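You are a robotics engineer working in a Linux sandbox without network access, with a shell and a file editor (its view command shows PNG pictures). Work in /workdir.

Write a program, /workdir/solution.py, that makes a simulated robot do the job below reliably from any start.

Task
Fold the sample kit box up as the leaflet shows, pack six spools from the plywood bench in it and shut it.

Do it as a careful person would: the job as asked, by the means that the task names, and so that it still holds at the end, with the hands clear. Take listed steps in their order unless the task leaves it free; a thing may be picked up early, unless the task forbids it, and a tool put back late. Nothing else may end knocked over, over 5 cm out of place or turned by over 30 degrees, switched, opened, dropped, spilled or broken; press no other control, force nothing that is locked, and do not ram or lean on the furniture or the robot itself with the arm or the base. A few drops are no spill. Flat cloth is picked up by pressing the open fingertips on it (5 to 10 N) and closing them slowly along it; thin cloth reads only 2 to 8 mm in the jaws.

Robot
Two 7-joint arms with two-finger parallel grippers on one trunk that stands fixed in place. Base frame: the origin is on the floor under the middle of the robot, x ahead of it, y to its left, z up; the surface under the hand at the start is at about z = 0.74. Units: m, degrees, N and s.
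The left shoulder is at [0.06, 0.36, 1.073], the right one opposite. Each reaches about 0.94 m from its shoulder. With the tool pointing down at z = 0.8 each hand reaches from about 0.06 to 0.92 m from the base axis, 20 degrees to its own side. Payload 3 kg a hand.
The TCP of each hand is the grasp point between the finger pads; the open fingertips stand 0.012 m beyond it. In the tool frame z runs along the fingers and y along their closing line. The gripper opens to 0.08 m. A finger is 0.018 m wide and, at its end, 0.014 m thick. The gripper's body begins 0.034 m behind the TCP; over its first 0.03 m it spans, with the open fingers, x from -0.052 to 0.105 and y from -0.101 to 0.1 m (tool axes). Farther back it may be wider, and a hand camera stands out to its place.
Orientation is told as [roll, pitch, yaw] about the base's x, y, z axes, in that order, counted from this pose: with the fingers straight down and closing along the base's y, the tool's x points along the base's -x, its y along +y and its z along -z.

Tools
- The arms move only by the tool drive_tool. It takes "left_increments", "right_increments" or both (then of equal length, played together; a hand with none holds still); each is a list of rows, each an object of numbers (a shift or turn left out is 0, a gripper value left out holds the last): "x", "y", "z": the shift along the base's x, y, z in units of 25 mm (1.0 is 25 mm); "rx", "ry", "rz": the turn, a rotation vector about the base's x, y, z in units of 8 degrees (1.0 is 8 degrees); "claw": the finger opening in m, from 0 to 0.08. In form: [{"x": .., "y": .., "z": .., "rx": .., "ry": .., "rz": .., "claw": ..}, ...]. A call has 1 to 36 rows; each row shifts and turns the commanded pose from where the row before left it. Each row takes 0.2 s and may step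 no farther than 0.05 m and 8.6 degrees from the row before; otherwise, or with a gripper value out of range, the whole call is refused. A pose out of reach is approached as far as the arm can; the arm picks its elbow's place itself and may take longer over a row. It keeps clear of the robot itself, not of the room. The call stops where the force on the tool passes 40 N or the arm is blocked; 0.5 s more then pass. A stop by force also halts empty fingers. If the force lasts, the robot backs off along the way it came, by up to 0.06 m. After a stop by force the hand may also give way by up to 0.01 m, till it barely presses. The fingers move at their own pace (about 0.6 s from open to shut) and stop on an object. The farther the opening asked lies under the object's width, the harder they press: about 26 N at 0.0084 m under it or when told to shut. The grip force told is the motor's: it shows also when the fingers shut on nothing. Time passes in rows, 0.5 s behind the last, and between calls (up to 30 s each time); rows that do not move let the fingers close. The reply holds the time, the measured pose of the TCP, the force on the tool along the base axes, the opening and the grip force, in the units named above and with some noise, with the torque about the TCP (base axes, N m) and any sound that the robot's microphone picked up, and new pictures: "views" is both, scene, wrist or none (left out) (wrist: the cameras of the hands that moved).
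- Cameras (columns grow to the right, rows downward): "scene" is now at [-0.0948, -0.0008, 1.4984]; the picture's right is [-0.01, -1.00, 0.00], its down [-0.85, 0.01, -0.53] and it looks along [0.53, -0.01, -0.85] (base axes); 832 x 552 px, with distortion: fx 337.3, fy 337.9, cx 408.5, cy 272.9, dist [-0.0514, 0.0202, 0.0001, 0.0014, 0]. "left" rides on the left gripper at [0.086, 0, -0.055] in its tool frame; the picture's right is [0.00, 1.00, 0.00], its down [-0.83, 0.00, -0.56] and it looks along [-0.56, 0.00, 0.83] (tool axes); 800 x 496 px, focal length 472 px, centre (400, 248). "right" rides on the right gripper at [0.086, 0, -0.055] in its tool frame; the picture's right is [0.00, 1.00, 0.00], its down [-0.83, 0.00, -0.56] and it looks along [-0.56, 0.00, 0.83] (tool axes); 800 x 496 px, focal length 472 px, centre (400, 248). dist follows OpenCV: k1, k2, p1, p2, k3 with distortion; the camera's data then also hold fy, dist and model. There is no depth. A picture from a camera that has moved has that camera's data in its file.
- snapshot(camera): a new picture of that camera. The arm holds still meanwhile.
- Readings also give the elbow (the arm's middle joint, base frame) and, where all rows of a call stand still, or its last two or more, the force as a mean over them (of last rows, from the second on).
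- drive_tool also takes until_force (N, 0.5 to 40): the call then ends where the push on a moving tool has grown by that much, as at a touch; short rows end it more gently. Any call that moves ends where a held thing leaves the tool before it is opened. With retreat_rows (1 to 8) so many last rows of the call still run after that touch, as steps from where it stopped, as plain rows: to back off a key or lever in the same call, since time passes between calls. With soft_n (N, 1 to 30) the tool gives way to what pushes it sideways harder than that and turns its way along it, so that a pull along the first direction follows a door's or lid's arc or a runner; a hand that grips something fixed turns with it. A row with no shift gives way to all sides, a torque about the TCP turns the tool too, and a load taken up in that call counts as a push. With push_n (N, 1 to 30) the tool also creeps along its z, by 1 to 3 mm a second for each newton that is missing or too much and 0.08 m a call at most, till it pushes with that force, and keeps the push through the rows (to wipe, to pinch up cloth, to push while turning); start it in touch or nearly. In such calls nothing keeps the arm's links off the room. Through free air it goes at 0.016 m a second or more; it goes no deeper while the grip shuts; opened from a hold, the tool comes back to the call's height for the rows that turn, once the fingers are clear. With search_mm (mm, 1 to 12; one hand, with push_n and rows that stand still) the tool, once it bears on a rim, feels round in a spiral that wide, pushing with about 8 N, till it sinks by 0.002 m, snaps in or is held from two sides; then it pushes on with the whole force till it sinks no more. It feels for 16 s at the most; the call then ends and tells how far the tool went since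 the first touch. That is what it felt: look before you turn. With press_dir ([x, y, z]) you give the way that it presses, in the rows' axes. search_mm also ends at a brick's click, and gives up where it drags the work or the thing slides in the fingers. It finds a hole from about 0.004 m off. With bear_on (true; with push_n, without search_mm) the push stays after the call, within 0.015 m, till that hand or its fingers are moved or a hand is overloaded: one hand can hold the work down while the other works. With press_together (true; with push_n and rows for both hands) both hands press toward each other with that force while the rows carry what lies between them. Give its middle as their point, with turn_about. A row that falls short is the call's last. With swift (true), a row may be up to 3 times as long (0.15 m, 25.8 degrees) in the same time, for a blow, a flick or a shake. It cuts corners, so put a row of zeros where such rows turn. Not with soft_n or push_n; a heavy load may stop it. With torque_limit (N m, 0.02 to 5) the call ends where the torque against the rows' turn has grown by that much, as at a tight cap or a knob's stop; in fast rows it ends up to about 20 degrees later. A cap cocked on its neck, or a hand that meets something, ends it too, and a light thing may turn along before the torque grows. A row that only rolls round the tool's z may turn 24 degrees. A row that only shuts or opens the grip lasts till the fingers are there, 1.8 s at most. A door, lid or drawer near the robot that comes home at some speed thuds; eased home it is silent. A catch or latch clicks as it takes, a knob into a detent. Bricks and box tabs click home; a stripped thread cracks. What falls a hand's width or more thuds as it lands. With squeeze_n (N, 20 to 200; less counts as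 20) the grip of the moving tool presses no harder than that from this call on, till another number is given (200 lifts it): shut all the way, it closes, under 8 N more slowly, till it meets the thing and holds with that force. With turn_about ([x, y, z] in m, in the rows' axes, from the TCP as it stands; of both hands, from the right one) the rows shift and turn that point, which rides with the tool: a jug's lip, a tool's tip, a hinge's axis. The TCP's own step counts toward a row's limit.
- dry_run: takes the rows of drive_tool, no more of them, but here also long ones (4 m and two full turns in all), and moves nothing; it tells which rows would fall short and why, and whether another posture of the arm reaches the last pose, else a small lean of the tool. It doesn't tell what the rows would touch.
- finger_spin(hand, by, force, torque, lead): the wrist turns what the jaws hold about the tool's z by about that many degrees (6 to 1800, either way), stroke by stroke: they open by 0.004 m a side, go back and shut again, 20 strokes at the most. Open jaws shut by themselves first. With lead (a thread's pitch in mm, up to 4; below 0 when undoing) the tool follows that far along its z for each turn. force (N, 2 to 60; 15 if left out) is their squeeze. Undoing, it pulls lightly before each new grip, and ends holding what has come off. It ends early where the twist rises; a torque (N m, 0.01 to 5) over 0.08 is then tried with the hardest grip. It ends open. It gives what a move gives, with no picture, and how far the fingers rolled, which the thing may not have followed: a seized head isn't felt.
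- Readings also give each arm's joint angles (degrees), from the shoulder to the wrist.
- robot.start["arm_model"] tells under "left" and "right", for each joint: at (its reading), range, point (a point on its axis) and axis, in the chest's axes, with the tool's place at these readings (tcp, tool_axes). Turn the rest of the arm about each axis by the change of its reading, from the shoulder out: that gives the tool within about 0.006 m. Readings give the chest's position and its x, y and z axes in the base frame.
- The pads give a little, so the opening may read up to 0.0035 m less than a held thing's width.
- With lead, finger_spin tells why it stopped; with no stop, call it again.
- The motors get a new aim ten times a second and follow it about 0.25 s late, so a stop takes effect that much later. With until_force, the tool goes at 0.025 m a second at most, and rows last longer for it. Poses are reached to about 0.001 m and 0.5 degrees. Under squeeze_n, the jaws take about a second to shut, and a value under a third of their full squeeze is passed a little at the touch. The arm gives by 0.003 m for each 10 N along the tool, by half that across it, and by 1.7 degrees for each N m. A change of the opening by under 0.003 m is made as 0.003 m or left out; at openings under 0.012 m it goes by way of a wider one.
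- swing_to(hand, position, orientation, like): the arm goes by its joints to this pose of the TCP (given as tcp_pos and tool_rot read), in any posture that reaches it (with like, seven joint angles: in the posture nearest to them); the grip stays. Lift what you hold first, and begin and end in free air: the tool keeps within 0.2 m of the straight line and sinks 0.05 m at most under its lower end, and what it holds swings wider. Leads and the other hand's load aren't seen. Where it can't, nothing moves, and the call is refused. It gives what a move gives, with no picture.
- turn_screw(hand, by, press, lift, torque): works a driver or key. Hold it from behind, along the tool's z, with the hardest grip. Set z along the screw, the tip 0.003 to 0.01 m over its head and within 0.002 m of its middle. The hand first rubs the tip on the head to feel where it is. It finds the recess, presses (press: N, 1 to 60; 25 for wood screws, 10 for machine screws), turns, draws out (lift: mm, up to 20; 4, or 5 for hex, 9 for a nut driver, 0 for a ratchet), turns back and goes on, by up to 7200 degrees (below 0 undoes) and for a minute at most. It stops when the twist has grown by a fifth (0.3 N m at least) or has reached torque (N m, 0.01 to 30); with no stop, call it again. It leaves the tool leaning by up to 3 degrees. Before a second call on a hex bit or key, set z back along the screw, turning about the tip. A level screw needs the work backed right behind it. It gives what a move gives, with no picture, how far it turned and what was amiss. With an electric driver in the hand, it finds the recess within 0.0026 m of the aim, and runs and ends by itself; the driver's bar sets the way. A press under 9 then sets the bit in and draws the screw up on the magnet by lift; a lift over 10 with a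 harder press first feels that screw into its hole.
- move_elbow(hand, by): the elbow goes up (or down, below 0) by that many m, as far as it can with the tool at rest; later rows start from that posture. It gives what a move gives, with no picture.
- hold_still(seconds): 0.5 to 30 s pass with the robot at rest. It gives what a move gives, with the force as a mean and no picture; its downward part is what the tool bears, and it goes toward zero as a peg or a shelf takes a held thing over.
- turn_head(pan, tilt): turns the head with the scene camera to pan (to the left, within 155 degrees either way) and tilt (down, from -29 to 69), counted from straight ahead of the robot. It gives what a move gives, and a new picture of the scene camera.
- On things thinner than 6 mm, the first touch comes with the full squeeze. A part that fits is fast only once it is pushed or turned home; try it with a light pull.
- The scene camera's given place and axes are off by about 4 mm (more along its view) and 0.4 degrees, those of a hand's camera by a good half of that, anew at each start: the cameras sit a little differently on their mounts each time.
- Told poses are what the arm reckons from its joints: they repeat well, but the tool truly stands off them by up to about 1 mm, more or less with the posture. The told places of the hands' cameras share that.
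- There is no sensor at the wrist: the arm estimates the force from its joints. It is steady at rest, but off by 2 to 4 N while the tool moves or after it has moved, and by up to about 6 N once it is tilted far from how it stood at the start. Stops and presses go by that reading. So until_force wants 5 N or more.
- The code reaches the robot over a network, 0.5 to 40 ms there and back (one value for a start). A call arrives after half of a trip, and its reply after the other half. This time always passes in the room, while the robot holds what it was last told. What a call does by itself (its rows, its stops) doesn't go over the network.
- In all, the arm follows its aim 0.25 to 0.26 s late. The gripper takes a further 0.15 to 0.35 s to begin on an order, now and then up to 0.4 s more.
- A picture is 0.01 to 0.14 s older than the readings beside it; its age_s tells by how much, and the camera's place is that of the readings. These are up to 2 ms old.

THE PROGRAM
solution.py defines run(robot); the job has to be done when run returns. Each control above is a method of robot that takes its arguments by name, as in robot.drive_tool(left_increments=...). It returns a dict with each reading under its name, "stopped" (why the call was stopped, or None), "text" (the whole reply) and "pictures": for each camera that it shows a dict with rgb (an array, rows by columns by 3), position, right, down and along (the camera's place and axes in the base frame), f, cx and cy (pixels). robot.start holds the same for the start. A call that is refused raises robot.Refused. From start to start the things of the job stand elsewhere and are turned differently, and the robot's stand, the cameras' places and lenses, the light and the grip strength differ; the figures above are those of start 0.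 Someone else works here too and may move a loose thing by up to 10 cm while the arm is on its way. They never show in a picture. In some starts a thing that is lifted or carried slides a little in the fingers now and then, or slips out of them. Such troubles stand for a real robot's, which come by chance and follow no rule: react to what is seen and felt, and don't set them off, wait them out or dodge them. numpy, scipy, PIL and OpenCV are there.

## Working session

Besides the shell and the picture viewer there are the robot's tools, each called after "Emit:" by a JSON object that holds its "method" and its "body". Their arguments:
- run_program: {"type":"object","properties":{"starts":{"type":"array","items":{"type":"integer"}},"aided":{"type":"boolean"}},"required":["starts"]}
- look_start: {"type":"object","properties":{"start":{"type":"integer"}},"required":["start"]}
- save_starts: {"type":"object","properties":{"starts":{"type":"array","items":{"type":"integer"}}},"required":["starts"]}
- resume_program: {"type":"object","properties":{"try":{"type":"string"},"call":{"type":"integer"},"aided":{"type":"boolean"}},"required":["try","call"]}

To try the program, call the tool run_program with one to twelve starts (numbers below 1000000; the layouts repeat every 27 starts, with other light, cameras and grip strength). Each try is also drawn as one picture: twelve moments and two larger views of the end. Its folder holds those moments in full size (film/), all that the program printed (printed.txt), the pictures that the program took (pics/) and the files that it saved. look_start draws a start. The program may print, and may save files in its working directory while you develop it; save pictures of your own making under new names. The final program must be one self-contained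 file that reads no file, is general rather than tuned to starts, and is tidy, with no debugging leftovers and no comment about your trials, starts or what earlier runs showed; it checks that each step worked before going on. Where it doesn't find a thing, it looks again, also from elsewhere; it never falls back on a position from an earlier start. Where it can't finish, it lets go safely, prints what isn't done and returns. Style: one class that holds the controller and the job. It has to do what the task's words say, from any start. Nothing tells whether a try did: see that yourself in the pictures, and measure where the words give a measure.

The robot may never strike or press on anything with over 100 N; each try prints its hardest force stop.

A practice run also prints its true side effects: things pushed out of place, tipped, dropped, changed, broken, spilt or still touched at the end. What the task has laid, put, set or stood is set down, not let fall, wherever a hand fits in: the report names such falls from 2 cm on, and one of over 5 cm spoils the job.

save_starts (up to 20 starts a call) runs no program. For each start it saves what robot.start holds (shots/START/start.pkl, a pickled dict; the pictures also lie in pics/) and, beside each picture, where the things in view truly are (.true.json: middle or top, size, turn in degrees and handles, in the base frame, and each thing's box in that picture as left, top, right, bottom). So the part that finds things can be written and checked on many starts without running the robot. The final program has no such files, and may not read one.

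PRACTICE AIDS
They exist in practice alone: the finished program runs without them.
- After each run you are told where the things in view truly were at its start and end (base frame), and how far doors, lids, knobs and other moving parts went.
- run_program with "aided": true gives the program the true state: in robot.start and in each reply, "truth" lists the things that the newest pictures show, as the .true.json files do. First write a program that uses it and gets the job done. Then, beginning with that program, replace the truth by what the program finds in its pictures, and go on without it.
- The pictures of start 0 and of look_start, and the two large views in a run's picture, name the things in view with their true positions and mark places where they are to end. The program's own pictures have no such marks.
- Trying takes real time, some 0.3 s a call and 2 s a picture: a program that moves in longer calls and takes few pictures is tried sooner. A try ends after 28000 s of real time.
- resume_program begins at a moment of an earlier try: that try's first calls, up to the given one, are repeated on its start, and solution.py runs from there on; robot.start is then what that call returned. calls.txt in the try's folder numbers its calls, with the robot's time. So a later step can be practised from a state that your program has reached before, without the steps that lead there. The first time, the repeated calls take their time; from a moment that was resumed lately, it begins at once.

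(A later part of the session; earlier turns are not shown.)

```bash
cd /workdir; cat src/3_arm.py src/4_ctl.py
```

```text
# ---------------------------------------------------------------- the arms

def make_arm(start, hand):
    """The arm's joints, in the base frame, at the readings that its model is told for."""
    model, chest = start["arm_model"][hand], np.array(start["chest axes"])
    origin = np.array(start["chest position"])
    axes = np.array(model["axis"]) @ chest
    limits = np.array(model["range"])
    limits[3, 0] = 30  # the elbow is straight a little below this
    return {"at": np.array(model["at"]), "limits": limits, "sign": SIGN[hand],
            "points": 1000 * (origin + np.array(model["point"]) @ chest),
            "axes": axes / norm(axes)[:, None],
            "tcp": 1000 * (origin + np.array(model["tcp"]) @ chest),
            "tool": (np.array(model["tool_axes"]) @ chest).T}


def forward(arm, joints):
    """The TCP, the tool's axes, and the joints' points and axes for a stack of postures."""
    turns = turn(arm["axes"], joints - arm["at"])
    shifts = arm["points"][..., None] - turns @ arm["points"][..., None]
    for i in range(1, 7):
        shifts[:, i] = shifts[:, i - 1] + turns[:, i - 1] @ shifts[:, i]
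        turns[:, i] = turns[:, i - 1] @ turns[:, i]
    return (turns[:, 6] @ arm["tcp"] + shifts[:, 6, :, 0], turns[:, 6] @ arm["tool"],
            (turns @ arm["points"][..., None] + shifts)[..., 0],
            (turns @ arm["axes"][..., None])[..., 0])


def follow(arm, joints, tcp, axes, rounds=2):
    """The postures after reaching a pose by the least joint motion, as the arm itself does."""
    for _ in range(rounds):
        now, tool, points, ways = forward(arm, joints)
        jacobian = np.concatenate([np.cross(ways, now[:, None] - points) / 1000, ways], 2)
        error = np.c_[(tcp - now) / 1000, 0.5 * np.cross(tool, axes, axisa=-2, axisb=-2).sum(1)]
        square = jacobian.transpose(0, 2, 1) @ jacobian + 1e-4 * np.eye(6)
        change = np.degrees(jacobian @ np.linalg.solve(square, error[..., None]))[..., 0]
        joints = joints + change / np.maximum(1, norm(change) / 40)[:, None]
    return joints


def postures_for(arm, tcp, axes, count=160):
    """A spread of postures that reach this pose."""
    scatter = np.random.default_rng(0).uniform(-1, 1, (count, 7))
    seeds = (0, 0, 0, 130, 0, 60, -45) + scatter * (130, 70, 130, 30, 90, 40, 160)
    joints = follow(arm, seeds, tcp, axes, 20)
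    middle, half = arm["limits"].mean(1), np.ptp(arm["limits"], axis=1) / 2
    joints = (joints - middle + 180) % 360 - 180 + middle
    now, tool = forward(arm, joints)[:2]
    good = (norm(now - tcp) < 1) & (abs(tool - axes).max((1, 2)) < 0.01)
    return joints[good & (abs(joints - middle) < half).all(1)]


# The links as capsules: mount, two shoulder parts, upper arm, elbow, two forearm parts, three
# wrist parts, the hand and its camera.
RADII = np.array([65, 60, 60, 60, 60, 58, 36, 50, 48, 46, 32, 20])


def capsules(arm, joints):
    """The two ends of each link's capsule, for a stack of postures."""
    tcp, tool, points, ways = forward(arm, joints)
    shoulder, elbow, wrist = points[:, 1], points[:, 3], points[:, 4]
    x, y, z = tool.transpose(2, 0, 1)

    def along(axis, way):
        return axis * np.sign((axis * way).sum(1))[:, None]

    upper, fore = along(ways[:, 2], elbow - shoulder), along(ways[:, 4], wrist - elbow)
    bulge = -arm["sign"] * ways[:, 5]
    flange = tcp - z * ((tcp - wrist) * z).sum(1)[:, None]
    return np.array([
        (shoulder - 300 * Z, shoulder - 150 * Z), (shoulder - 150 * Z, shoulder),
        (shoulder - 65 * ways[:, 1], shoulder + 65 * ways[:, 1]),
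        (shoulder + 50 * upper, shoulder + 250 * upper),
        (elbow - 60 * ways[:, 3], elbow + 60 * ways[:, 3]),
        (wrist - 330 * fore, wrist - 210 * fore),
        (wrist - 200 * fore + 60 * bulge, wrist + 90 * bulge),
        (wrist + 60 * bulge, wrist + 70 * bulge), (wrist + 20 * bulge, wrist - 20 * bulge),
        (flange - 45 * z, flange + 90 * z), (tcp - 72 * z - 72 * y, tcp - 72 * z + 72 * y),
        (tcp - 62 * z - 35 * x, tcp - 60 * z + 88 * x)]).transpose(2, 0, 1, 3)


def gaps(first, second, first_links, second_links):
    """The distances between the chosen capsules of two stacks, each against each."""
    a, b = first[..., first_links, None, :, :], second[..., None, second_links, :, :]
    da, db = a[..., 1, :] - a[..., 0, :], b[..., 1, :] - b[..., 0, :]
    apart = a[..., 0, :] - b[..., 0, :]
    aa, bb, ab, ar, br = (np.einsum("...i,...i", p, q) for p, q in
                          ((da, da), (db, db), (da, db), (da, apart), (db, apart)))
    s = np.clip((ab * br - ar * bb) / (aa * bb - ab * ab + 1e-6), 0, 1)
    t = np.clip((ab * s + br) / bb, 0, 1)
    s = np.clip((ab * t - ar) / aa, 0, 1)
    distances = norm(apart + da * s[..., None] - db * t[..., None])
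    return distances - RADII[first_links, None] - RADII[second_links]


def hand_room(pose, points):
    """How far the hand in this pose stays from the points; its body is given 6 mm more."""
    local = (points - pose.tip) @ pose.axes
    local = np.c_[local[:, 0], abs(local[:, 1]), -local[:, 2]]
    jaw = pose.claw / 2
    parts = np.array([
        [(-9, jaw, 0), (9, jaw + 14, 17)], [(-10, jaw, 17), (10, jaw + 17, 23)],
        [(-10, jaw, 23), (10, jaw + 21, 29)], [(-11, jaw, 29), (11, jaw + 26, 46)],
        [(-37, 0, 42), (37, 107, 300)], [(-58, 0, 49), (111, 26, 300)]])
    outside = np.maximum(parts[:, None, 0] - local, local - parts[:, None, 1])
    return (norm(np.maximum(outside, 0)) + np.minimum(outside.max(2), 0)).min()


# ---------------------------------------------------------------- ways to hold a hand

def upright(heading, lean=0, axis=X):
    """Fingers down, turned about z, then leant about an axis of the box frame."""
    return turn(axis, lean) @ turn(Z, heading) @ DOWN


def pitched(heading, lean):
    """Fingers down, leant about their closing line to raise the camera, then turned about z."""
    return turn(Z, heading) @ upright(0, lean, Y)


def across(hand, lean=10):
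    """Fingers down and closing along u, the camera on the hand's own side, leaning outward."""
    return upright(-90 * SIGN[hand], -lean * SIGN[hand])


def fork(hand, tilt=85, heading=0):
    """Fingers pointing inward from the hand's own side and closing along u, the camera on top."""
    return turn(Z, heading * SIGN[hand]) @ upright(90 * SIGN[hand], -tilt * SIGN[hand])


def front_point(wall, top, inner, along, off=HALF):
    """u and z of a point on the outer face of the inner wall, for the three creases' angles."""
    point = np.array([-71.5, HALF])
    for length, angle in ((43.2, wall), (6.5, wall + top), (along, wall + top + inner)):
        point = point + length * unit(180 - angle)
    return point + off * unit(270 - angle)


def lid_point(wall, lid, along, off=0):
    """u and z of a point along the lid and off its inner side, for the two creases' angles."""
    return (np.array([71.5, HALF]) + 43.2 * unit(wall) + along * unit(wall + lid)
            + off * unit(wall + lid + 90))


def behind_lid(hand, wall, out, claw=0):
    """The fork with both fingers behind the lid's wing, for this angle of the back wall."""
    u, z = lid_point(wall, np.interp(wall, (30, 90), (5, 8)), np.interp(wall, (30, 90), (78, 52)),
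                     -HALF)
    axes = fork(hand, np.interp(wall, (40, 70), (72, 85)), np.interp(wall, (40, 80), (22, 0)))
    corner = (u, SIGN[hand] * out, z - np.interp(wall, (70, 90), (9, 0)))
    return Pose(corner - SIGN[hand] * (FINGER + claw / 2) * axes[:, 1], axes, claw)


def astride_lid(hand, slope, out, claw=80):
    """The open fork with its rear finger behind the lid and the other clear of a folded wing."""
    roll = np.interp(slope, (50, 78), (22, 0))
    u, z = (lid_point(slope, 0, 108, -HALF) + claw / 2 * unit(180 - roll)
            - np.interp(slope, (70, 86), (9, 0)) * unit(90 - roll))
    return Pose((u, SIGN[hand] * out, z), turn(Y, roll) @ fork(hand), claw)


def shifted(pose, u=0, v=0, z=0, **changes):
    return pose._replace(tip=np.add(pose.tip, (u, v, z)), **changes)


def pressing(pose, depth):
    """The way down to a pose at which the fingers touch, and on by a depth that sets the force."""
    return [shifted(pose, z=62), shifted(pose, z=7, step=20), shifted(pose, step=1.5),
            shifted(pose, z=-depth, step=2)]


# ---------------------------------------------------------------- the job

CAMERAS = ("scene", "left", "right")
MOUNT_SPREAD = {"scene": np.array([4, 4, 6, 0.45, 0.45, 0.45]),
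                **{hand: np.repeat([2.5, 0.25], 3) for hand in HANDS}}
FRONT = ("front wall", "wall top", "inner wall")
OPEN_LID = {"back wall": 44, "lid": 5}   # where the raised lid springs back to
SLANTS = (40, 30, 20)   # of the hand that folds a wing, the best first
GRIP_DEPTH = 13.0       # how far below its top the fingertips take a spool
CARRY_HEIGHT = 49.0     # of a carried spool's foot, just over the box's walls
PLACES = [(u, v) for u in (27, -23) for v in (52, -52, 0)]   # for the spools, in the box frame


class BoxPacker:
    """Holds the robot, what is known of the box and the spools, and the steps of the job."""

    def __init__(self, robot):
        self.robot = robot
        self.reading = robot.start
        self.arms = {hand: make_arm(robot.start, hand) for hand in HANDS}
        self.aims = {hand: self.measured(hand) for hand in HANDS}
        self.mounts = {name: np.zeros(6) for name in CAMERAS}
        self.box = np.r_[450.0, 0.0, BENCH, np.zeros(len(NAMES))]
        self.views = []
        self.spools = []         # base-frame places of the tops of the spools seen last
        self.fetched = self.box[:3]   # where the spool stood that a hand last went for
        self.parks = {}          # where each hand's TCP waits between steps
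        self.postures = {hand: self.joints(hand)[0] for hand in HANDS}   # chosen last for a step
        self.shunned = {hand: [] for hand in HANDS}   # postures that have failed in this step
        self.leaflet = np.inf    # x of the leaflet's foot
        self.rack = np.full(2, np.inf)   # x and y of the near corner of the rack left of the bench
        self.script = None       # the rows of a step, while it is only being rehearsed
        self.carrying = False
        self.clicks = 0          # of the front's tabs, heard since that wall was last down

    # ------------------------------------------------------------ frames and readings

    def measured(self, hand):
        angles = self.reading[f"{hand}_tool_rot"]
        return (1000 * np.array(self.reading[f"{hand}_tcp_pos"]),
                Rotation.from_euler("xyz", angles, degrees=True).as_matrix() @ DOWN)

    def joints(self, hand):
        return np.array([self.reading[f"{hand}_joint angles"]], float)

    def opening(self, hand):
        return 1000 * self.reading[f"{hand}_opening"]

    def force(self, hand):
        return np.array(self.reading[f"{hand}_wrist_force"]) @ turn(Z, self.box[3])

    def angle(self, crease):
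        return self.box[SLOT[crease]]

    def in_box(self, points):
        return (points - self.box[:3]) @ turn(Z, self.box[3])

    def in_base(self, pose):
        heading = turn(Z, self.box[3])
        axes = heading @ pose.axes
        return self.box[:3] + heading @ pose.tip - TIP * axes[:, 2], axes

    def here(self, hand):
        """The hand's pose in the box frame."""
        tcp, axes = self.measured(hand) if self.script is None else self.aims[hand]
        return Pose(self.in_box(tcp + TIP * axes[:, 2]),
                    turn(Z, -self.box[3]) @ self.aims[hand][1])

    def require(self, condition, trouble):
        if self.script is None and not condition:
            raise Stopped(trouble)

    # ------------------------------------------------------------ moving

    def go(self, paths, step=30, hold=0, **options):
        """Takes each hand through its poses, all hands in time with each other."""
        goals = []
        for i in range(max(map(len, paths.values()))):
            poses = {hand: path[min(i, len(path) - 1)] for hand, path in paths.items()}
            goals.append(({hand: (*self.in_base(pose), pose.claw) for hand, pose in poses.items()},
                          min(pose.step or step for pose in poses.values())))
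        self.travel(goals + goals[-1:] * hold, **options)

    def rows_to(self, goals):
        """Cuts the way through goals in the base frame, each with its step, into rows of aims."""
        rows, aims = [], dict(self.aims)
        for goal, step in goals:
            ways = {hand: (tcp - aims[hand][0], turn_between(aims[hand][1], axes))
                    for hand, (tcp, axes, _) in goal.items()}
            count = int(max(np.ceil(max(norm(shift) / step, norm(spin) / 8, 1) - 1e-6)
                            for shift, spin in ways.values()))
            rows += [{hand: (aims[hand][0] + shift * k / count,
                             turned(spin * k / count) @ aims[hand][1], goal[hand][2])
                      for hand, (shift, spin) in ways.items()} for k in range(1, count + 1)]
            aims.update({hand: aim[:2] for hand, aim in goal.items()})
        return rows

    def travel(self, goals, **options):
        """Drives through the goals, or only records them while a step is being rehearsed."""
        if self.script is None:
            self.drive(self.rows_to(goals), **options)
            return
        for hand, (_, axes, _) in goals[0][0].items():
            if self.aims[hand] is None:
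                self.aims[hand] = self.parks[hand], axes
                self.script.insert(0, {hand: (*self.aims[hand], None)})
        self.script += self.rows_to([(goal, 30) for goal, _ in goals])
        self.aims.update({hand: aim[:2] for hand, aim in goals[-1][0].items()})

    def drive(self, rows, jolts=False, **options):
        """Plays rows of aims.

        It goes on after a stop that is no mishap: card sliding out from between the fingers, a
        jolt on the hand that holds the box down or, with jolts, on one that is meant to touch.
        """
        resumed = 0
        while rows:
            batch = list(takewhile(lambda row: row.keys() == rows[0].keys(), rows[:36]))
            rows = rows[len(batch):]
            increments = {f"{hand}_increments": [] for hand in batch[0]}
            for row in batch:
                for hand, (tcp, axes, claw) in row.items():
                    change = np.r_[(tcp - self.aims[hand][0]) / 25,
                                   turn_between(self.aims[hand][1], axes) / 8]
                    increment = dict(zip(("x", "y", "z", "rx", "ry", "rz"), change.tolist()))
                    if claw is not None:
                        increment["claw"] = float(np.clip(claw, 0, 80)) / 1000
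                    increments[f"{hand}_increments"].append(increment)
                    self.aims[hand] = tcp, axes
            self.reading = self.robot.drive_tool(**increments, **options)
            self.clicks += self.reading.get("heard", "").count("click")
            why = self.reading["stopped"]
            if not why:
                self.heed_shortfalls()
                continue
            goal = {hand: (*aim, None) for hand, aim in self.aims.items()}
            self.aims = {hand: self.measured(hand) for hand in HANDS}
            slid_out = "left the tool" in why
            if "until_force" in options and not slid_out:
                return
            idle = {hand: goal[hand] for hand in HANDS if hand not in batch[0]}
            jolted = jolts or any(f"({hand} hand)" in why for hand in idle)
            if not (slid_out or jolted) or self.carrying or resumed == 4 or "row " not in why:
                raise Stopped(why)
            resumed += 1
            done = int(why.split("row ")[1].split()[0])
            goal.update(batch[done - 1])
            if max(norm(goal[hand][0] - self.aims[hand][0]) for hand in HANDS) > 25:
                raise Stopped(why)
            back = [(idle, 2.5)] * bool(idle) + [(batch[done - 1], 0.8 if jolts else 2)]
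            rows = self.rows_to(back) + batch[done:] + rows

    def heed_shortfalls(self):
        """Notes where a hand has fallen short of its rows; more than a little ends the step."""
        for line in self.reading["text"].splitlines():
            if "hand out of reach" in line:
                hand = line.split()[0]
                self.aims[hand] = self.measured(hand)
                misses = re.findall(r"short by ([\d.]+) m and ([\d.]+) deg", line)
                if not misses or (np.array(misses, float) > (0.008, 3)).any():
                    self.shunned[hand].append(self.postures[hand])
                    raise Stopped("a pose was out of reach")

    def wait(self, seconds):
        if self.script is None:
            self.reading = self.robot.hold_still(seconds=seconds)

    def lift(self, hand, height):
        """Eases the hand off what it presses on, and takes it straight up."""
        pose = self.here(hand)
        self.go({hand: [shifted(pose, z=3)]}, step=6, jolts=True)
        self.go({hand: [shifted(pose, z=height - pose.tip[2])]})

    def park(self, hands=HANDS):
        away = [hand for hand in hands if norm(self.aims[hand][0] - self.parks[hand]) > 5]
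        if away:
            goal = {hand: (self.parks[hand], self.aims[hand][1], None) for hand in away}
            self.travel([(goal, 45)])
        for hand in away:
            if self.script is None and norm(self.measured(hand)[0] - self.aims[hand][0]) > 3:
                self.aims[hand] = self.measured(hand)

    def withdraw(self, hand):
        """Sets down or lets go of what the hand holds, and draws its fingers back."""
        if self.carrying and 38 < self.opening(hand) < 47:
            pose = self.here(hand)
            self.go({hand: [shifted(pose, z=5 - pose.tip[2])]}, step=5, until_force=6)
        eased = shifted(self.here(hand), z=2)
        opened = eased._replace(claw=self.opening(hand) + 10)
        drawn = shifted(opened, *(-50 * eased.axes[:, 2]), step=8)
        self.go({hand: [eased] * 3 + [opened] * 4 + [drawn]})

    def back_off(self):
        """Withdraws the hands that are at work, the higher one first, and parks them."""
        low = [hand for hand in HANDS if self.aims[hand][0][2] < self.box[2] + 225]
        moves = [(self.withdraw, hand) for hand in sorted(low, key=lambda h: -self.aims[h][0][2])]
        moves += [(self.park, hands) for hands in (HANDS, HANDS[:1], HANDS[1:])]
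        for move, hands in moves:
            try:
                move(hands)
            except (Stopped, self.robot.Refused) as trouble:
                print(f"While backing off: {trouble}")
        self.carrying = False

    # ------------------------------------------------------------ choosing postures

    def margins(self, hand, joints):
        """For each posture, in mm, the least room to joint limits, own arm and surroundings."""
        arm = self.arms[hand]
        links = capsules(arm, joints)
        limit = np.minimum(joints - arm["limits"][:, 0], arm["limits"][:, 1] - joints).min(1)
        own = gaps(links, links, slice(6, None), slice(0, 3)).min((1, 2))
        bench = (links[:, 4:10, :, 2].min(2) - RADII[4:10]).min(1) - self.box[2] - SPOOL_HEIGHT
        ahead = links[:, 4:, :, [0, 2]] - (self.leaflet, self.box[2])
        slope = unit(70)
        leaflet = norm(ahead - np.clip(ahead @ slope, 0, 282)[..., None] * slope)
        leaflet = np.where((ahead @ unit(-20) > 0) & (ahead @ slope < 282), -leaflet, leaflet)
        leaflet = (leaflet.min(2) - RADII[4:]).min(1)
        side = 750 - abs(links[:, 4, :, 1]).max(1) - RADII[4]
        shares = np.linspace(0, 1, 7)[:, None]
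        short = self.rack - (1 - shares) * links[:, 3:, :1, :2] - shares * links[:, 3:, 1:, :2]
        rack = norm(np.maximum(short, 0)) + np.minimum(short.max(3), 0)
        rack = (rack.min(2) - RADII[3:]).min(1)
        return np.array([3 * (limit - 1), own - 38, bench + 10, leaflet + 5, side,
                         np.minimum(rack, 3 * rack) - 10]), links

    def rehearse(self, step, arguments):
        """The aims that a step would take each of its hands through, from their parks and back."""
        aims, self.aims, self.script = self.aims, dict.fromkeys(HANDS), []
        try:
            step(*arguments)
            hands = [hand for hand in HANDS if self.aims[hand] is not None]
            self.park(hands)
            rows, now = [], {}
            for row in self.script:
                now = {**now, **row}
                if len(now) == len(hands) and (not rows or any(
                        norm(now[hand][0] - rows[-1][hand][0]) > 10
                        or abs(now[hand][1] - rows[-1][hand][1]).max() > 0.06 for hand in hands)):
                    rows.append(now)
            return {hand: [row[hand][:2] for row in rows] for hand in hands}
        finally:
            self.aims, self.script = aims, None

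    def swing_merit(self, hand, start, end):
        """How much room a swing by the joints leaves, for stacks of postures at the park."""
        merits = []
        for share in (0.15, 0.35, 0.5, 0.65, 0.85):
            between = start + share * (end - start)
            stray = forward(self.arms[hand], between)[0] - self.parks[hand]
            room = self.margins(hand, between)[0].min(0)
            merits += [room + 15, 150 - norm(stray), 55 + stray[:, 2]]
        return np.min(merits, 0)

    def routes_to(self, hand, postures):
        """Ways to swing to each posture in one, two and four legs: their merits and their stops."""
        arm, routes = self.arms[hand], []
        stops = np.array([self.joints(hand).repeat(len(postures), 0), postures])
        while True:
            legs = list(zip(stops, stops[1:]))
            routes.append((np.min([self.swing_merit(hand, *leg) for leg in legs], 0), stops[1:]))
            if len(legs) == 4:
                return routes
            halfway = [(start + end) / 2 for start, end in legs]
            halfway = [follow(arm, q, self.parks[hand], forward(arm, q)[1], 6) for q in halfway]
            stops = np.insert(stops, range(1, len(stops)), halfway, 0)

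    def options_for(self, hand, path, keep=18):
        """The best postures to start a path in: the postures, their merits and their links."""
        arm, now = self.arms[hand], self.joints(hand)
        starts = np.r_[follow(arm, now, *path[0], 20), postures_for(arm, *path[0])]
        merit = np.max([merit for merit, _ in self.routes_to(hand, starts)], 0).clip(max=25)
        for posture in self.shunned[hand]:
            merit -= 40 * (abs(starts - posture).max(1) < 20)
        joints, track = starts, []
        for tcp, axes in path:
            joints = follow(arm, joints, tcp, axes)
            margins, links = self.margins(hand, joints)
            merit = np.min([merit, *margins, 30 - 10 * norm(forward(arm, joints)[0] - tcp)], 0)
            track.append(links)
        chosen = []
        for i in np.argsort(-merit + 0.02 * abs(starts - now).max(1)):
            if (len(chosen) < keep and merit[i] > min(merit.max() - 10, 0)
                    and all(abs(starts[i] - starts[j]).max() > 14 for j in chosen)):
                chosen.append(i)
        return starts[chosen], merit[chosen], np.array(track, np.float32)[:, chosen]

    def plan(self, paths):
        """The merit of the best pair of starting postures for these paths, and those postures."""
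        found = {hand: self.options_for(hand, paths[hand]) if hand in paths else
                 (self.joints(hand), np.array([25.0]),
                  capsules(self.arms[hand], self.joints(hand))[None]) for hand in HANDS}
        (lefts, left_merit, left), (rights, right_merit, right) = found["left"], found["right"]
        between = gaps(left[:, :, None], right[:, None], slice(4, None), slice(4, None))
        between[..., -2:, -2:] = np.inf  # the steps themselves keep the two hands apart
        merit = np.minimum(np.minimum(left_merit[:, None], right_merit),
                           between.min((0, 3, 4)) - 25)
        effort = (abs(lefts - self.joints("left")).max(1)[:, None]
                  + abs(rights - self.joints("right")).max(1))
        i, j = np.unravel_index((merit - 0.02 * effort).argmax(), merit.shape)
        return merit[i, j], {"left": lefts[i], "right": rights[j]}

    def perform(self, step, variants):
        """Does a step in the first of its variants that leaves the arms room, or else the best."""
        best = None
        for arguments in variants:
            paths = self.rehearse(step, arguments)
            merit, postures = self.plan(paths)
            if best is None or merit > best[0] + 2:
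                best = merit, postures, paths, arguments
            if merit > 12:
                break
        self.require(best, "there is no room for the hand")
        _, self.postures, paths, arguments = best
        for hand, path in paths.items():
            posture = self.postures[hand]
            if abs(posture - self.joints(hand)).max() > 2:
                _, stops = max(self.routes_to(hand, posture[None]),
                               key=lambda route: min(route[0][0], 20))
                for stop in stops[:-1]:
                    axes = forward(self.arms[hand], stop)[1][0]
                    self.swing(hand, self.parks[hand], axes, stop[0])
                self.swing(hand, *path[0], posture)
        step(*arguments)
        self.park()

    def swing(self, hand, tcp, axes, posture):
        angles = Rotation.from_matrix(axes @ DOWN).as_euler("xyz", degrees=True)
        try:
            self.reading = self.robot.swing_to(hand=hand, position=(tcp / 1000).tolist(),
                                               orientation=angles.tolist(), like=posture.tolist())
        except self.robot.Refused as trouble:
            self.shunned[hand].append(self.postures[hand])
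            raise Stopped(trouble) from trouble
        self.aims[hand] = self.measured(hand) if self.reading["stopped"] else (tcp, axes)
        self.require(not self.reading["stopped"], self.reading["stopped"])

    # ------------------------------------------------------------ looking

    def photograph(self, cameras=CAMERAS):
        """New views, with the pixels marked that the robot itself may cover."""
        views = []
        for name in cameras:
            views.append(make_view(name, self.robot.snapshot(camera=name)["pictures"][name]))
            mount(views[-1], self.mounts[name])
            for hand in HANDS:
                links = capsules(self.arms[hand], self.joints(hand))[0]
                seen = slice(7 if hand == name else None)  # no camera sees its own wrist
                for share in np.linspace(0, 1, 6):
                    hide(views[-1], share * links[seen, 0] + (1 - share) * links[seen, 1],
                         RADII[seen] + 3)
                tcp, axes = self.measured(hand)
                fingers = [(0, s * (self.opening(hand) / 2 + aside), -back) for s in (1, -1)
                           for aside, back in ((7, -6), (8, 3), (14, 14), (16, 28))]
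                hide(views[-1], tcp + fingers @ axes.T, (12, 13, 15, 17) * 2)
        return views

    def fit_box(self, views, guesses, creases=(), calibrate=False):
        """Fits the box and the named creases to the views; tells whether they bear a fit out.

        Until one fits well, each guess is tried after a coarse search for the place, then after
        a scan of the creases too, and last as it is.
        """
        free = [SLOT[name] for name in creases]
        spread = np.r_[20, 20, 0.02, 10, np.full(len(NAMES) - 1, 0.05 if calibrate else 1.5)]
        spread[free] = 12
        slack = {name: MOUNT_SPREAD[name] * (1 if calibrate else 0.05) for name in CAMERAS}
        fits, panels = [], [NAMES.index(name) for name in creases]
        searched = (search(views, guess, scanned)[1]
                    for scanned in ([(), creases] if creases else [()]) for guess in guesses)
        for start in chain(searched, guesses):
            fits.append(refine(views, start, spread, self.mounts, slack))
            expected, matched = fits[-1][2:]
            if (matched.sum() > 0.8 * expected.sum()
                    and (matched[panels] > 0.7 * expected[panels] + 8).all()):
                break
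        fitted, mounts, expected, matched = max(fits, key=lambda fit: (2 * fit[3] - fit[2]).sum())
        if matched.sum() < max(60, 0.55 * expected.sum()):
            return False
        self.box[[0, 1, 3] + free] = fitted[[0, 1, 3] + free]
        if calibrate:
            self.mounts = mounts
        return True

    def look(self, hoped=None):
        """Measures the box's place, and the angles of the creases that hoped gives a guess for."""
        if self.script is not None:
            return
        if hoped and self.clicks >= 2:  # what the tabs lock needs no measuring
            self.box[[SLOT[name] for name in FRONT[1:]]] = 90
            hoped = {name: hoped[name] for name in hoped if name not in FRONT[1:]}
        guesses = [self.box.copy()]
        if hoped:
            guesses.insert(0, self.box.copy())
            guesses[0][[SLOT[name] for name in hoped]] = list(hoped.values())
        self.views = self.photograph()
        self.require(self.fit_box(self.views, guesses, list(hoped or ())),
                     "the pictures do not show the box as it should be")

    def look_before_touching(self, hoped=None):
        before = self.box.copy()
        self.look(hoped)
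        self.require(norm(self.box[:2] - before[:2]) < 20 and abs(self.box[3] - before[3]) < 6,
                     "the box has been moved")
```

```bash
cd /workdir; cat src/5_job.py
```

```text
    # ------------------------------------------------------------ finding the things

    def set_parks(self):
        self.parks = {hand: np.array([max(self.box[0], 470), self.box[1] + 250 * SIGN[hand],
                                      self.box[2] + 250]) for hand in HANDS}

    def note_surroundings(self, view):
        """The leaflet stands right behind the blank, and a rack at the bench's left end."""
        self.leaflet = edge_points(self.box)[:, 0].max() + 5
        self.rack = np.array([bench_edge(view, self.box[:3] - 60 * X, -X, 450)[0] + 68,
                              bench_edge(view, self.box[:3] + (50, 350, 0), Y, 150)[1] + 18])

    def find_blank(self):
        """Finds the flat blank, and from several views of it how the cameras sit on the robot."""
        for attempt in range(3):
            views = self.photograph()
            guesses = [np.r_[x, y, BENCH, heading, np.zeros(len(NAMES) - 1)]
                       for x in (400, 550) for y in (-100, 100) for heading in (-15, 15)]
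            if self.fit_box(views, [max((search(views[:1], guess, ()) for guess in guesses),
                                        key=lambda x: x[0])[1]], calibrate=True):
                break
            self.parks = {hand: self.aims[hand][0] + (0, 60 * SIGN[hand], 20) for hand in HANDS}
            self.park()
        else:
            raise Failed("the flat box was not found")
        self.note_surroundings(views[0])
        self.set_parks()
        self.park()
        near = self.parks["left"][0] - self.box[0]
        views = []
        for u, v, z, heading in ((near, 170, 200, 0), (near, 190, 190, 60), (near, 170, 180, 120)):
            self.go({hand: [Pose(turn(Z, -self.box[3]) @ (u, s * v, z),
                                 upright(-s * heading - self.box[3]))]
                     for hand, s in SIGN.items()}, step=45)
            views += self.photograph(HANDS)
        self.park()
        self.views = self.photograph()
        self.perform(self.feel_height, [(hand,) for hand in HANDS])
        self.mounts = {name: np.zeros(6) for name in CAMERAS}
        self.require(self.fit_box(views + self.views, [self.box], calibrate=True),
                     "the box was not seen well")

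    def feel_height(self, hand):
        """Touches the flat blank, which tells the bench's height better than the pictures do."""
        card = Pose((0, SIGN[hand] * 20, 2 * HALF), across(hand, 0), 0)
        self.go({hand: [shifted(card, z=60), shifted(card, z=8, step=20)]}, step=45)
        self.go({hand: [shifted(card, z=-8)]}, step=0.8, until_force=7)
        if self.script is None:
            self.box[2] += self.here(hand).tip[2] - 2 * HALF
        self.lift(hand, 70)

    def find_spools(self):
        """Lists the spools that the newest views show on the bench and in the box."""
        found = []
        for view in self.views:
            for score, top in spools_in(view, self.box[:3] + (20, 0, SPOOL_HEIGHT), (300, 480), 2):
                if self.is_packed(top):
                    sight = view["position"] - top
                    top = top + sight * 2 * HALF / sight[2]
                found.append((score + 0.2 * (view["name"] != "scene"), top))
        self.spools = []
        for _, top in sorted(found, key=lambda x: -x[0]):
            if all(norm(top - other) > 38 for other in self.spools):
                self.spools.append(top)

    def is_packed(self, top):
        u, v, _ = self.in_box(top)
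        return -70 < u < 72 and abs(v) < 94

    # ------------------------------------------------------------ the tray

    def take_edge(self, hand, edge, inward, axes, holder, push):
        """Sets the shut fingers on the bench and slides them against a flat panel's cut edge.

        The other hand goes down its path meanwhile. Gives where the edge is and the height at
        which the fingertips just touch the bench.
        """
        outside = Pose(np.array([*edge, 0.0]) - (FINGER + 2.5) * inward, axes, 0)
        self.go({hand: [shifted(outside, z=62), shifted(outside, z=9, step=20),
                        shifted(outside, z=3.5, step=1.5), shifted(outside, z=-2, step=0.6)],
                 OTHER[hand]: holder}, jolts=True)
        if self.script is not None:
            return np.array([*edge, 0.0])
        level = self.here(hand).tip[2] + 0.1
        self.require(level < 3, "the fingers did not reach the bench")
        if level < -1.5:  # the fingers have gone down past the bench's edge
            level = 0.4
        outside = shifted(outside, z=level)
        self.go({hand: [outside]})
        idle, advance = self.force(hand) @ inward, 4.0
        while advance < 13:
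            self.go({hand: [shifted(outside, *(advance * inward))]}, step=0.6, jolts=True)
            felt = idle - self.force(hand) @ inward
            if felt > push:
                reached = (self.here(hand).tip - outside.tip) @ inward
                return outside.tip + (reached + FINGER) * inward - 0.7 * Z
            advance += min((push + 2.5 - felt) / 3.3, 2)
        raise Stopped("the card's edge was not felt")

    def fold_side(self, hand, u, attempt):
        """Pries a side up by its edge, gets a finger behind it and bends it well over."""
        s, name, holder = SIGN[hand], f"{hand} side", OTHER[hand]
        hinge, level = 94.0, 0.0
        hold = pressing(Pose((u, -s * 50, 4), across(holder, 12), 50), 8)

        def at(angle, radius, off=HALF, lower=0, lean=0):
            axes = upright(0, -s * lean)
            corner = (u, s * (hinge + radius * cos(angle) + off * sin(angle)),
                      level + HALF + radius * sin(angle) - off * cos(angle) - lower)
            return Pose(corner + s * FINGER * axes[:, 1], axes, 0)

        def over(angle):
            return at(angle, 33, lean=np.interp(angle, (80, 120), (0, 18)))

        self.go({hand: [Pose((u, s * 158, 75), upright(0), 0)], holder: hold[:1]}, step=45)
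        self.look_before_touching()
        if self.angle(name) < 10:
            _, edge, level = self.take_edge(hand, (u, s * 137.4), -s * Y, upright(0), hold,
                                            5.5 + 1.5 * attempt)
            hinge = abs(edge) - 43.4
            self.go({hand: [at(angle, 39.9 - 0.4 * attempt, 0.65) for angle in range(3, 40, 3)]},
                    step=4, hold=4, jolts=True)
            self.go({hand: [at(24, 45), at(12, 46), at(3, 46)]}, step=10)
            self.look({name: 15})
            self.require(self.angle(name) > 8, f"the {name} slipped off the finger")
            start, hinge = 12, 94.0
        else:
            start = min(self.angle(name), 80) - 3
            low = at(start - 6, 47, lower=4 * (start > 20))
            self.go({hand: [shifted(low, z=60), shifted(low, z=20), shifted(low, z=10), low],
                     holder: hold})
        path = [at(angle, 42.4, lower=np.interp(angle, (12, 50, 80), (7, 5, 9)))
                for angle in np.arange(start, 81, 6)]
        end = 155 + 4 * attempt * (start > 60)
        self.go({hand: path + [over(angle) for angle in (90, 100, 110, 120, 128, 133, 138, 143, 148,
                                                         152, end)]}, step=7)
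        self.wait(10)
        self.go({hand: [over(135), over(120), over(100), Pose((u, s * 135, 40), upright(0)),
                        Pose((u, s * 150, 80), upright(0))]}, step=20)
        self.lift(holder, 80)

    def fold_ears(self, hand, ends, hold_at, lean, attempt):
        """Grips the ears of one side in turn and swings them in about their creases."""
        s, holder = SIGN[hand], OTHER[hand]
        if hold_at == "lid":
            hold = pressing(Pose((170, -s * 80, 4), across(holder, 12), 50), 7)
        else:
            hold = pressing(Pose((-115, -s * 78, 4), upright(90 * s, -12, Y), 0), 7)

        def at(e, angle, claw, out=0, z=26):
            radius = 40 if e > 0 else 45
            axes = pitched(-s * angle, 0) if e > 0 else pitched(s * (angle - 180), -lean)
            return Pose((e * (68.3 + radius * cos(angle) + out * sin(angle)),
                         s * (94 - radius * sin(angle) + out * cos(angle)), z), axes, claw)

        for i, end in enumerate(ends):
            e = 1 if end == "back" else -1
            start = max(self.angle(f"{hand} {end} ear"), 0)
            wide = 16 if start < 10 else 0
            if i == 0:
                self.go({hand: [at(e, start, 44, wide, 75)], holder: hold[:1]}, step=45)
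                self.look_before_touching()
                self.go({holder: hold})
            self.go({hand: [at(e, start, 44, wide, 70)]
                     + [at(e, start, claw, wide * share) for claw, share in
                        ((44, 1), (30, 0.6), (14, 0.25), (0, 0.12), (0, 0.06), (0, 0))]}, hold=1)
            self.require(0.8 < self.opening(hand) < 6, f"the {hand} {end} ear is not in the grip")
            last = 150 + 5 * attempt * (start > 60)
            self.go({hand: [at(e, angle, 0) for angle in np.linspace(start, last, 20)]})
            self.wait(4)
            self.go({hand: [at(e, angle, 0) for angle in np.linspace(last, 100, 8)[1:]]
                     + [at(e, 100, 16)] * 3 + [at(e, 100, 16, 0, 70)]})
        self.lift(holder, 80)

    def roll_front(self, hand, attempt):
        """Stands the front wall up, rolls it in over the ears and sets its tabs in their slots."""
        s, holder = SIGN[hand], OTHER[hand]
        hold = pressing(Pose((50, -s * 8, 6.5), upright(0, 28, Y), 30), 8)

        def astride(inner, along, pitch=0, depth=0, spare=3):
            rear = front_point(90, 90, inner, along) - (0, depth)
            claw = (rear[0] + 73.5 + spare) / cos(pitch)
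            u, z = rear - unit(pitch) * claw / 2
            return Pose((u, s * 50, z), turn(Y, -pitch) @ across(hand, 12), claw)

        if self.angle("front wall") < 80:
            self.clicks = 0
        if self.angle("wall top") + self.angle("inner wall") < 50:
            self.raise_front(hand, hold, attempt)
            # The wall's top bears on the ears: only a push close to it creases it fully.
            self.go({hand: [astride(0, 25, 9, -2, 1), astride(0, 24, 18, -1, 0),
                            astride(4, 18, 18, 2, 0), astride(10, 12, 18, 5, 0)]}, step=3, hold=5)
            self.go({hand: [astride(12, 18, 12, 2, 1), astride(15, 25, 6, 1)]}, step=3)
        else:
            self.raise_rolled_front(hand, hold)
        self.go({hand: [astride(inner, along) for inner, along in
                        ((20, 32), (30, 34), (40, 35), (50, 36), (60, 37), (66, 37))]}, step=3)
        self.seat_front(hand, shifted(astride(66, 37, spare=0), u=-1, claw=0))
        self.lift(holder, 90)
        self.require(self.clicks >= 2, "the inner wall's tabs did not click home")

    def seat_front(self, hand, pinch):
        """Pinches the inner wall upright, drags its tabs into their slots and presses them home."""
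        self.go({hand: [pinch]}, hold=3, jolts=True)
        for _ in range(6):
            if self.script is None and self.opening(hand) > 10.5:
                # Rocking the hand lifts the inner wall, whose tabs drag on the floor.
                pinch = shifted(pinch, u=self.here(hand).tip[0] - pinch.tip[0] - 2)
                self.go({hand: [pinch._replace(axes=turn(Y, pitch) @ pinch.axes)
                                for pitch in (4, 0, -4, -4, -4, 0)]}, hold=1)
        pinched = self.script is not None or self.opening(hand) < 13
        if pinched:
            pinch = shifted(pinch, u=self.here(hand).tip[0] - pinch.tip[0] - 0.7)
            self.go({hand: [pinch] * 2 + [shifted(pinch, z=-11)]}, step=1, hold=2, squeeze_n=20)
            if self.script is None and self.clicks < 2:
                self.go({hand: [shifted(pinch, z=-12, axes=across(hand, lean))
                                for lean in (15, 18, 15, 12, 9, 6, 9, 12) * 2]})
        free = self.here(hand)._replace(claw=26)
        clear = shifted(free, z=58 - free.tip[2])
        self.go({hand: [free._replace(claw=None)] + [free] * 3 + [clear]}, squeeze_n=200)
        self.require(pinched, "the inner wall did not come upright")
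        top = Pose((-65, SIGN[hand] * 45, 48), across(hand, 12), 0)
        self.go({hand: [shifted(top, z=10)] * 4 + [shifted(top, z=5), shifted(top, z=-6, step=2)]},
                hold=2)
        deeper = np.clip((31 - self.force(hand)[2]) / 3, 0, 7)
        self.go({hand: [shifted(top, z=-6 - deeper)]}, step=1, hold=4)
        self.go({hand: [shifted(top, z=10), shifted(top, v=SIGN[hand] * 70, z=25)]})

    def raise_front(self, hand, hold, attempt):
        """Pries the flat front up by its edge, then pushes it upright and its upper part over."""
        v, holder = SIGN[hand] * 50, OTHER[hand]

        def at(point, claw=0, lean=12):
            return Pose((point[0] - FINGER - claw / 2, v, point[1]), across(hand, lean), claw)

        def under(wall, top, out):
            return front_point(wall, top, top, 41.5 + out) - (0, 11)

        low = at(under(19, 0, 9))
        self.go({hand: [Pose((-182, v, 80), across(hand, 0), 0)], holder: hold[:1]}, step=45)
        self.look_before_touching()
        if self.angle("front wall") < 12:
            edge, _, level = self.take_edge(hand, (-164.5, v), X, across(hand, 0), hold,
                                            5.5 + 1.5 * attempt)
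            path = [front_point(wall, min(0.7 * wall, 12), min(0.6 * wall, 11),
                                np.interp(wall, (0, 25), (38.3, 40)) - 0.4 * attempt, 0.65)
                    + (edge + 163.2, level) for wall in [*np.arange(1, 15, 1.5), *range(16, 57, 3)]]
            self.go({hand: [at(point, lean=0) for point in path]}, step=7, hold=3, jolts=True)
            self.go({hand: [at(path[-1] + (-8, 0)), at(path[-1] + (-24, -2)), shifted(low, z=30),
                            low]}, step=20)
            self.look({"front wall": 21})
            self.require(self.angle("front wall") > 11, "the front slipped off the finger")
        else:
            self.go({hand: [shifted(low, z=60), shifted(low, z=20), shifted(low, z=10), low],
                     holder: hold})
        rising = [at(under(wall, top, -1), np.clip(2 * (wall - 40), 0, 40)) for wall, top in
                  ((19, 2), (22, 4), (26, 7), (32, 9), (38, 10), (44, 10), (50, 10), (56, 10),
                   (62, 10), (68, 11))]
        rising += [at(front_point(wall, top, 10, 32), 40) for wall, top in
                   ((74, 12), (80, 13), (86, 14), (90, 17))]
        rolling = [at(front_point(90, top, 14, along), 40) for top, along in
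                   ((24, 32), (32, 33), (40, 34), (50, 35), (60, 36), (68, 37), (76, 38))]
        self.go({hand: rising + rolling}, step=7)

    def raise_rolled_front(self, hand, hold):
        """Pushes a front that has sprung back upright, and gets the other finger on top of it."""
        def at(wall, claw, pitch):
            u, z = np.array([-74, -9]) + 43.2 * unit(180 - wall) + unit(pitch) * claw / 2
            return Pose((u, SIGN[hand] * 50, z), turn(Y, -pitch) @ across(hand, 12), claw)

        wall = min(self.angle("front wall"), 80) - 14
        start = shifted(at(wall, 80, 10), u=-4)
        self.go({hand: [shifted(start, z=70)], OTHER[hand]: hold[:1]}, step=45)
        self.look_before_touching()
        self.go({hand: [shifted(start, z=60), shifted(start, z=20), shifted(start, z=10), start],
                 OTHER[hand]: hold})
        self.go({hand: [at(angle, 80, 10) for angle in np.linspace(wall, 90, 8)]
                 + [at(90, claw, 20) for claw in (80, 80, 72, 64, 56, 48, 42, 42)]
                 + [at(90, 42, pitch) for pitch in (15, 10, 5)]}, step=5)

    # ------------------------------------------------------------ the lid

    @staticmethod
    def on_floor(hand):
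        return pressing(Pose((-30, SIGN[hand] * 12, 4), upright(0, -9, Y), 70), 8)

    def raise_back(self, hand):
        """Tips the tray to get a hand under the lid, which then bends the back wall up."""
        s, holder = SIGN[hand], OTHER[hand]
        pivot = np.array([-72.85, 0, 0])

        def tipped(angle, claw, z=0):
            tilt = turn(Y, -angle)
            return Pose(pivot + tilt @ ((-68.3, -s * 10, 20 + z) - pivot),
                        tilt @ across(holder, 10), claw)

        def behind(wall):
            return behind_lid(hand, wall, 105 if self.angle(f"{hand} wing") < 15 else 80)

        outside = behind_lid(hand, 37, 165)
        self.go({holder: [tipped(0, 30, 60)], hand: [shifted(outside, z=60)]}, step=45)
        self.look_before_touching()
        self.go({holder: [tipped(0, 30, 45), tipped(0, 30), tipped(0, 16), tipped(0, 0)],
                 hand: [outside]}, hold=3)
        self.require(6 < self.opening(holder) < 13, "the front wall is not in the grip")
        self.go({holder: [tipped(angle, 0, 0.5) for angle in np.linspace(0, 23, 7)]})
        self.go({hand: [behind(37)]})
        shares = np.linspace(0, 1, 9)[1:]
        self.go({holder: [tipped(23 * (1 - share), 0, -3 * share ** 4) for share in shares],
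                 hand: [behind(37 + 13 * share) for share in shares]}, step=10)
        self.go({hand: [behind(wall) for wall in np.linspace(50, 94, 9)]}, step=12)
        self.wait(3)
        self.go({hand: [behind(wall) for wall in np.linspace(90, 37, 6)] + [outside]}, step=20)
        self.go({holder: [tipped(0, 0)] + [tipped(0, 30)] * 3 + [tipped(0, 30, 70)],
                 hand: [outside] * 4 + [shifted(outside, z=50)]})

    def lid_slope(self):
        u, z = lid_point(self.angle("back wall"), self.angle("lid"), 108)
        return np.degrees(np.arctan2(z, u - 71.5))

    def let_lid_back(self, hand, out):
        """Opens the fork on the upright lid by degrees, eases the lid back and draws out."""
        pose = self.here(hand)
        self.go({hand: [pose._replace(claw=claw) for claw in range(16, 81, 8)]
                 + [astride_lid(hand, slope, out) for slope in (70, 64, 58, 53, 48)]}, step=12)
        outside = astride_lid(hand, 48, 165)
        self.go({hand: [shifted(outside._replace(step=12), v=-SIGN[hand] * 35), outside,
                        shifted(outside, z=40)]})
        self.lift(OTHER[hand], 90)

    def fold_wing(self, hand, slant, attempt):
        """Stands the lid up, sweeps its wing round with one finger and pinches it to the lid.

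        The fork slants forward by up to slant, so that the wing's edge rides on the fingertip.
        """
        s, holder = SIGN[hand], OTHER[hand]
        hold = self.on_floor(holder)
        wing, rest = max(self.angle(f"{hand} wing"), 0), min(self.angle("back wall"), 60)

        def at(corner, heading, claw):
            ahead, out = corner - unit(heading) * claw / 2
            return Pose((71.5 - ahead, s * (89.6 + out), 96.5), fork(hand, 85, -heading), claw)

        def sweeping(angle):
            along = unit(90 - angle)
            radius = np.interp(angle, (70, 120), (15 + 0.15 * slant, 23))
            corner = radius * along + HALF * unit(180 - angle)
            if angle < 90 - slant:
                corner += FINGER * (along - unit(slant))
            give = (np.interp(angle, (0, 12, 60, 90, 145), (7, 11, 10, 6, 0)),
                    -np.interp(angle, (30, 70, 110, 145), (0, 6, 6, 1)))
            return at(corner + give, np.interp(angle, (90 - slant, 125), (slant, 0)),
                      np.interp(angle, (110, 120, 130, 145), (30, 28, 22, 15.5)))

        if wing < 60:
            way = [behind_lid(hand, rest - 11, 160, 30)]
            way += [behind_lid(hand, wall, 89.6 + 20 * cos(wing), 30)
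                    for wall in np.linspace(rest - 11, 90, 9)]
        else:
            slopes = np.linspace(min(self.lid_slope(), 65) - 5, 75, 6)
            way = [astride_lid(hand, slopes[0], 160)] + [astride_lid(hand, x, 78) for x in slopes]
            way += [at((0, -8) + claw * unit(slant), slant, claw) for claw in (80, 70, 60, 50, 40)]
        self.go({hand: [shifted(way[0], z=50)], holder: [shifted(hold[0], z=20)]}, step=45)
        self.look_before_touching()
        self.go({hand: way[:1], holder: hold})
        self.go({hand: way[1:]}, step=12)
        self.go({hand: [sweeping(angle) for angle in np.linspace(min(wing, 70), 145, 15)]}, step=4)
        self.go({hand: [sweeping(145)._replace(claw=7 - attempt)]}, hold=3)
        self.wait(4)
        self.let_lid_back(hand, 72)

    def fold_flap(self, hand, clamp):
        """One hand clamps the upright lid by its flat wing; the other bends the flap forward."""
        s, hold = SIGN[clamp], self.on_floor(hand)
        crease = np.array([79, 177.0])

        def on_flap(angle, radius):
            return crease + radius * unit(90 + angle) + HALF * unit(angle)

        def at(point, claw):
            return Pose((point[0], s * 64, point[1]), across(hand, 12), claw)

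        def behind(angle, radius, claw):
            return at(on_flap(angle, radius) + (FINGER + claw / 2, 0), claw)

        def astride(angle):
            claw = crease[0] + HALF + 16 - on_flap(angle, 24)[0]
            return at(on_flap(angle, 24) + (claw / 2, -1), claw)

        slopes = np.linspace(min(self.lid_slope(), 65) - 6, 70, 5)
        outside = astride_lid(clamp, slopes[0], 160)
        self.go({clamp: [shifted(outside, z=30)], hand: [shifted(hold[0], z=20)]}, step=45)
        self.look_before_touching()
        self.go({clamp: [outside], hand: hold})
        self.go({clamp: [astride_lid(clamp, slope, 92) for slope in slopes]
                 + [astride_lid(clamp, 78, 88, 50), astride_lid(clamp, 85, 85, 20),
                    Pose((79, s * 85, 151), fork(clamp), 0)]}, step=12, hold=4)
        self.require(0.8 < self.opening(clamp) < 6, "the lid is not in the grip")
        round_lid = [Pose((-60, -s * 40, 150), upright(0), 0),
                     Pose((-50, -s * 40, 260), upright(45 * s), 0)]
        self.lift(hand, 70)
        self.go({hand: round_lid + [shifted(behind(0, 28, 0), u=10, z=45)]}, step=45)
        self.go({hand: [shifted(behind(0, 28, 0), u=10)]})
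        self.go({hand: [behind(*values) for values in ((12, 28, 0), (25, 28, 0), (38, 29, 10),
                                                       (50, 30, 20), (62, 31, 30), (74, 33, 40),
                                                       (85, 34, 40))]}, step=4)
        bent = astride(100)
        self.go({hand: [astride(90), bent]}, step=3)
        self.wait(4)
        self.go({hand: [shifted(bent, u=-10, z=14, claw=55)]
                 + [shifted(bent, u=-20, z=z, claw=80) for z in (26, 30, 75)]})
        self.go({hand: round_lid[::-1] + hold}, step=45)
        self.let_lid_back(clamp, 88)
```

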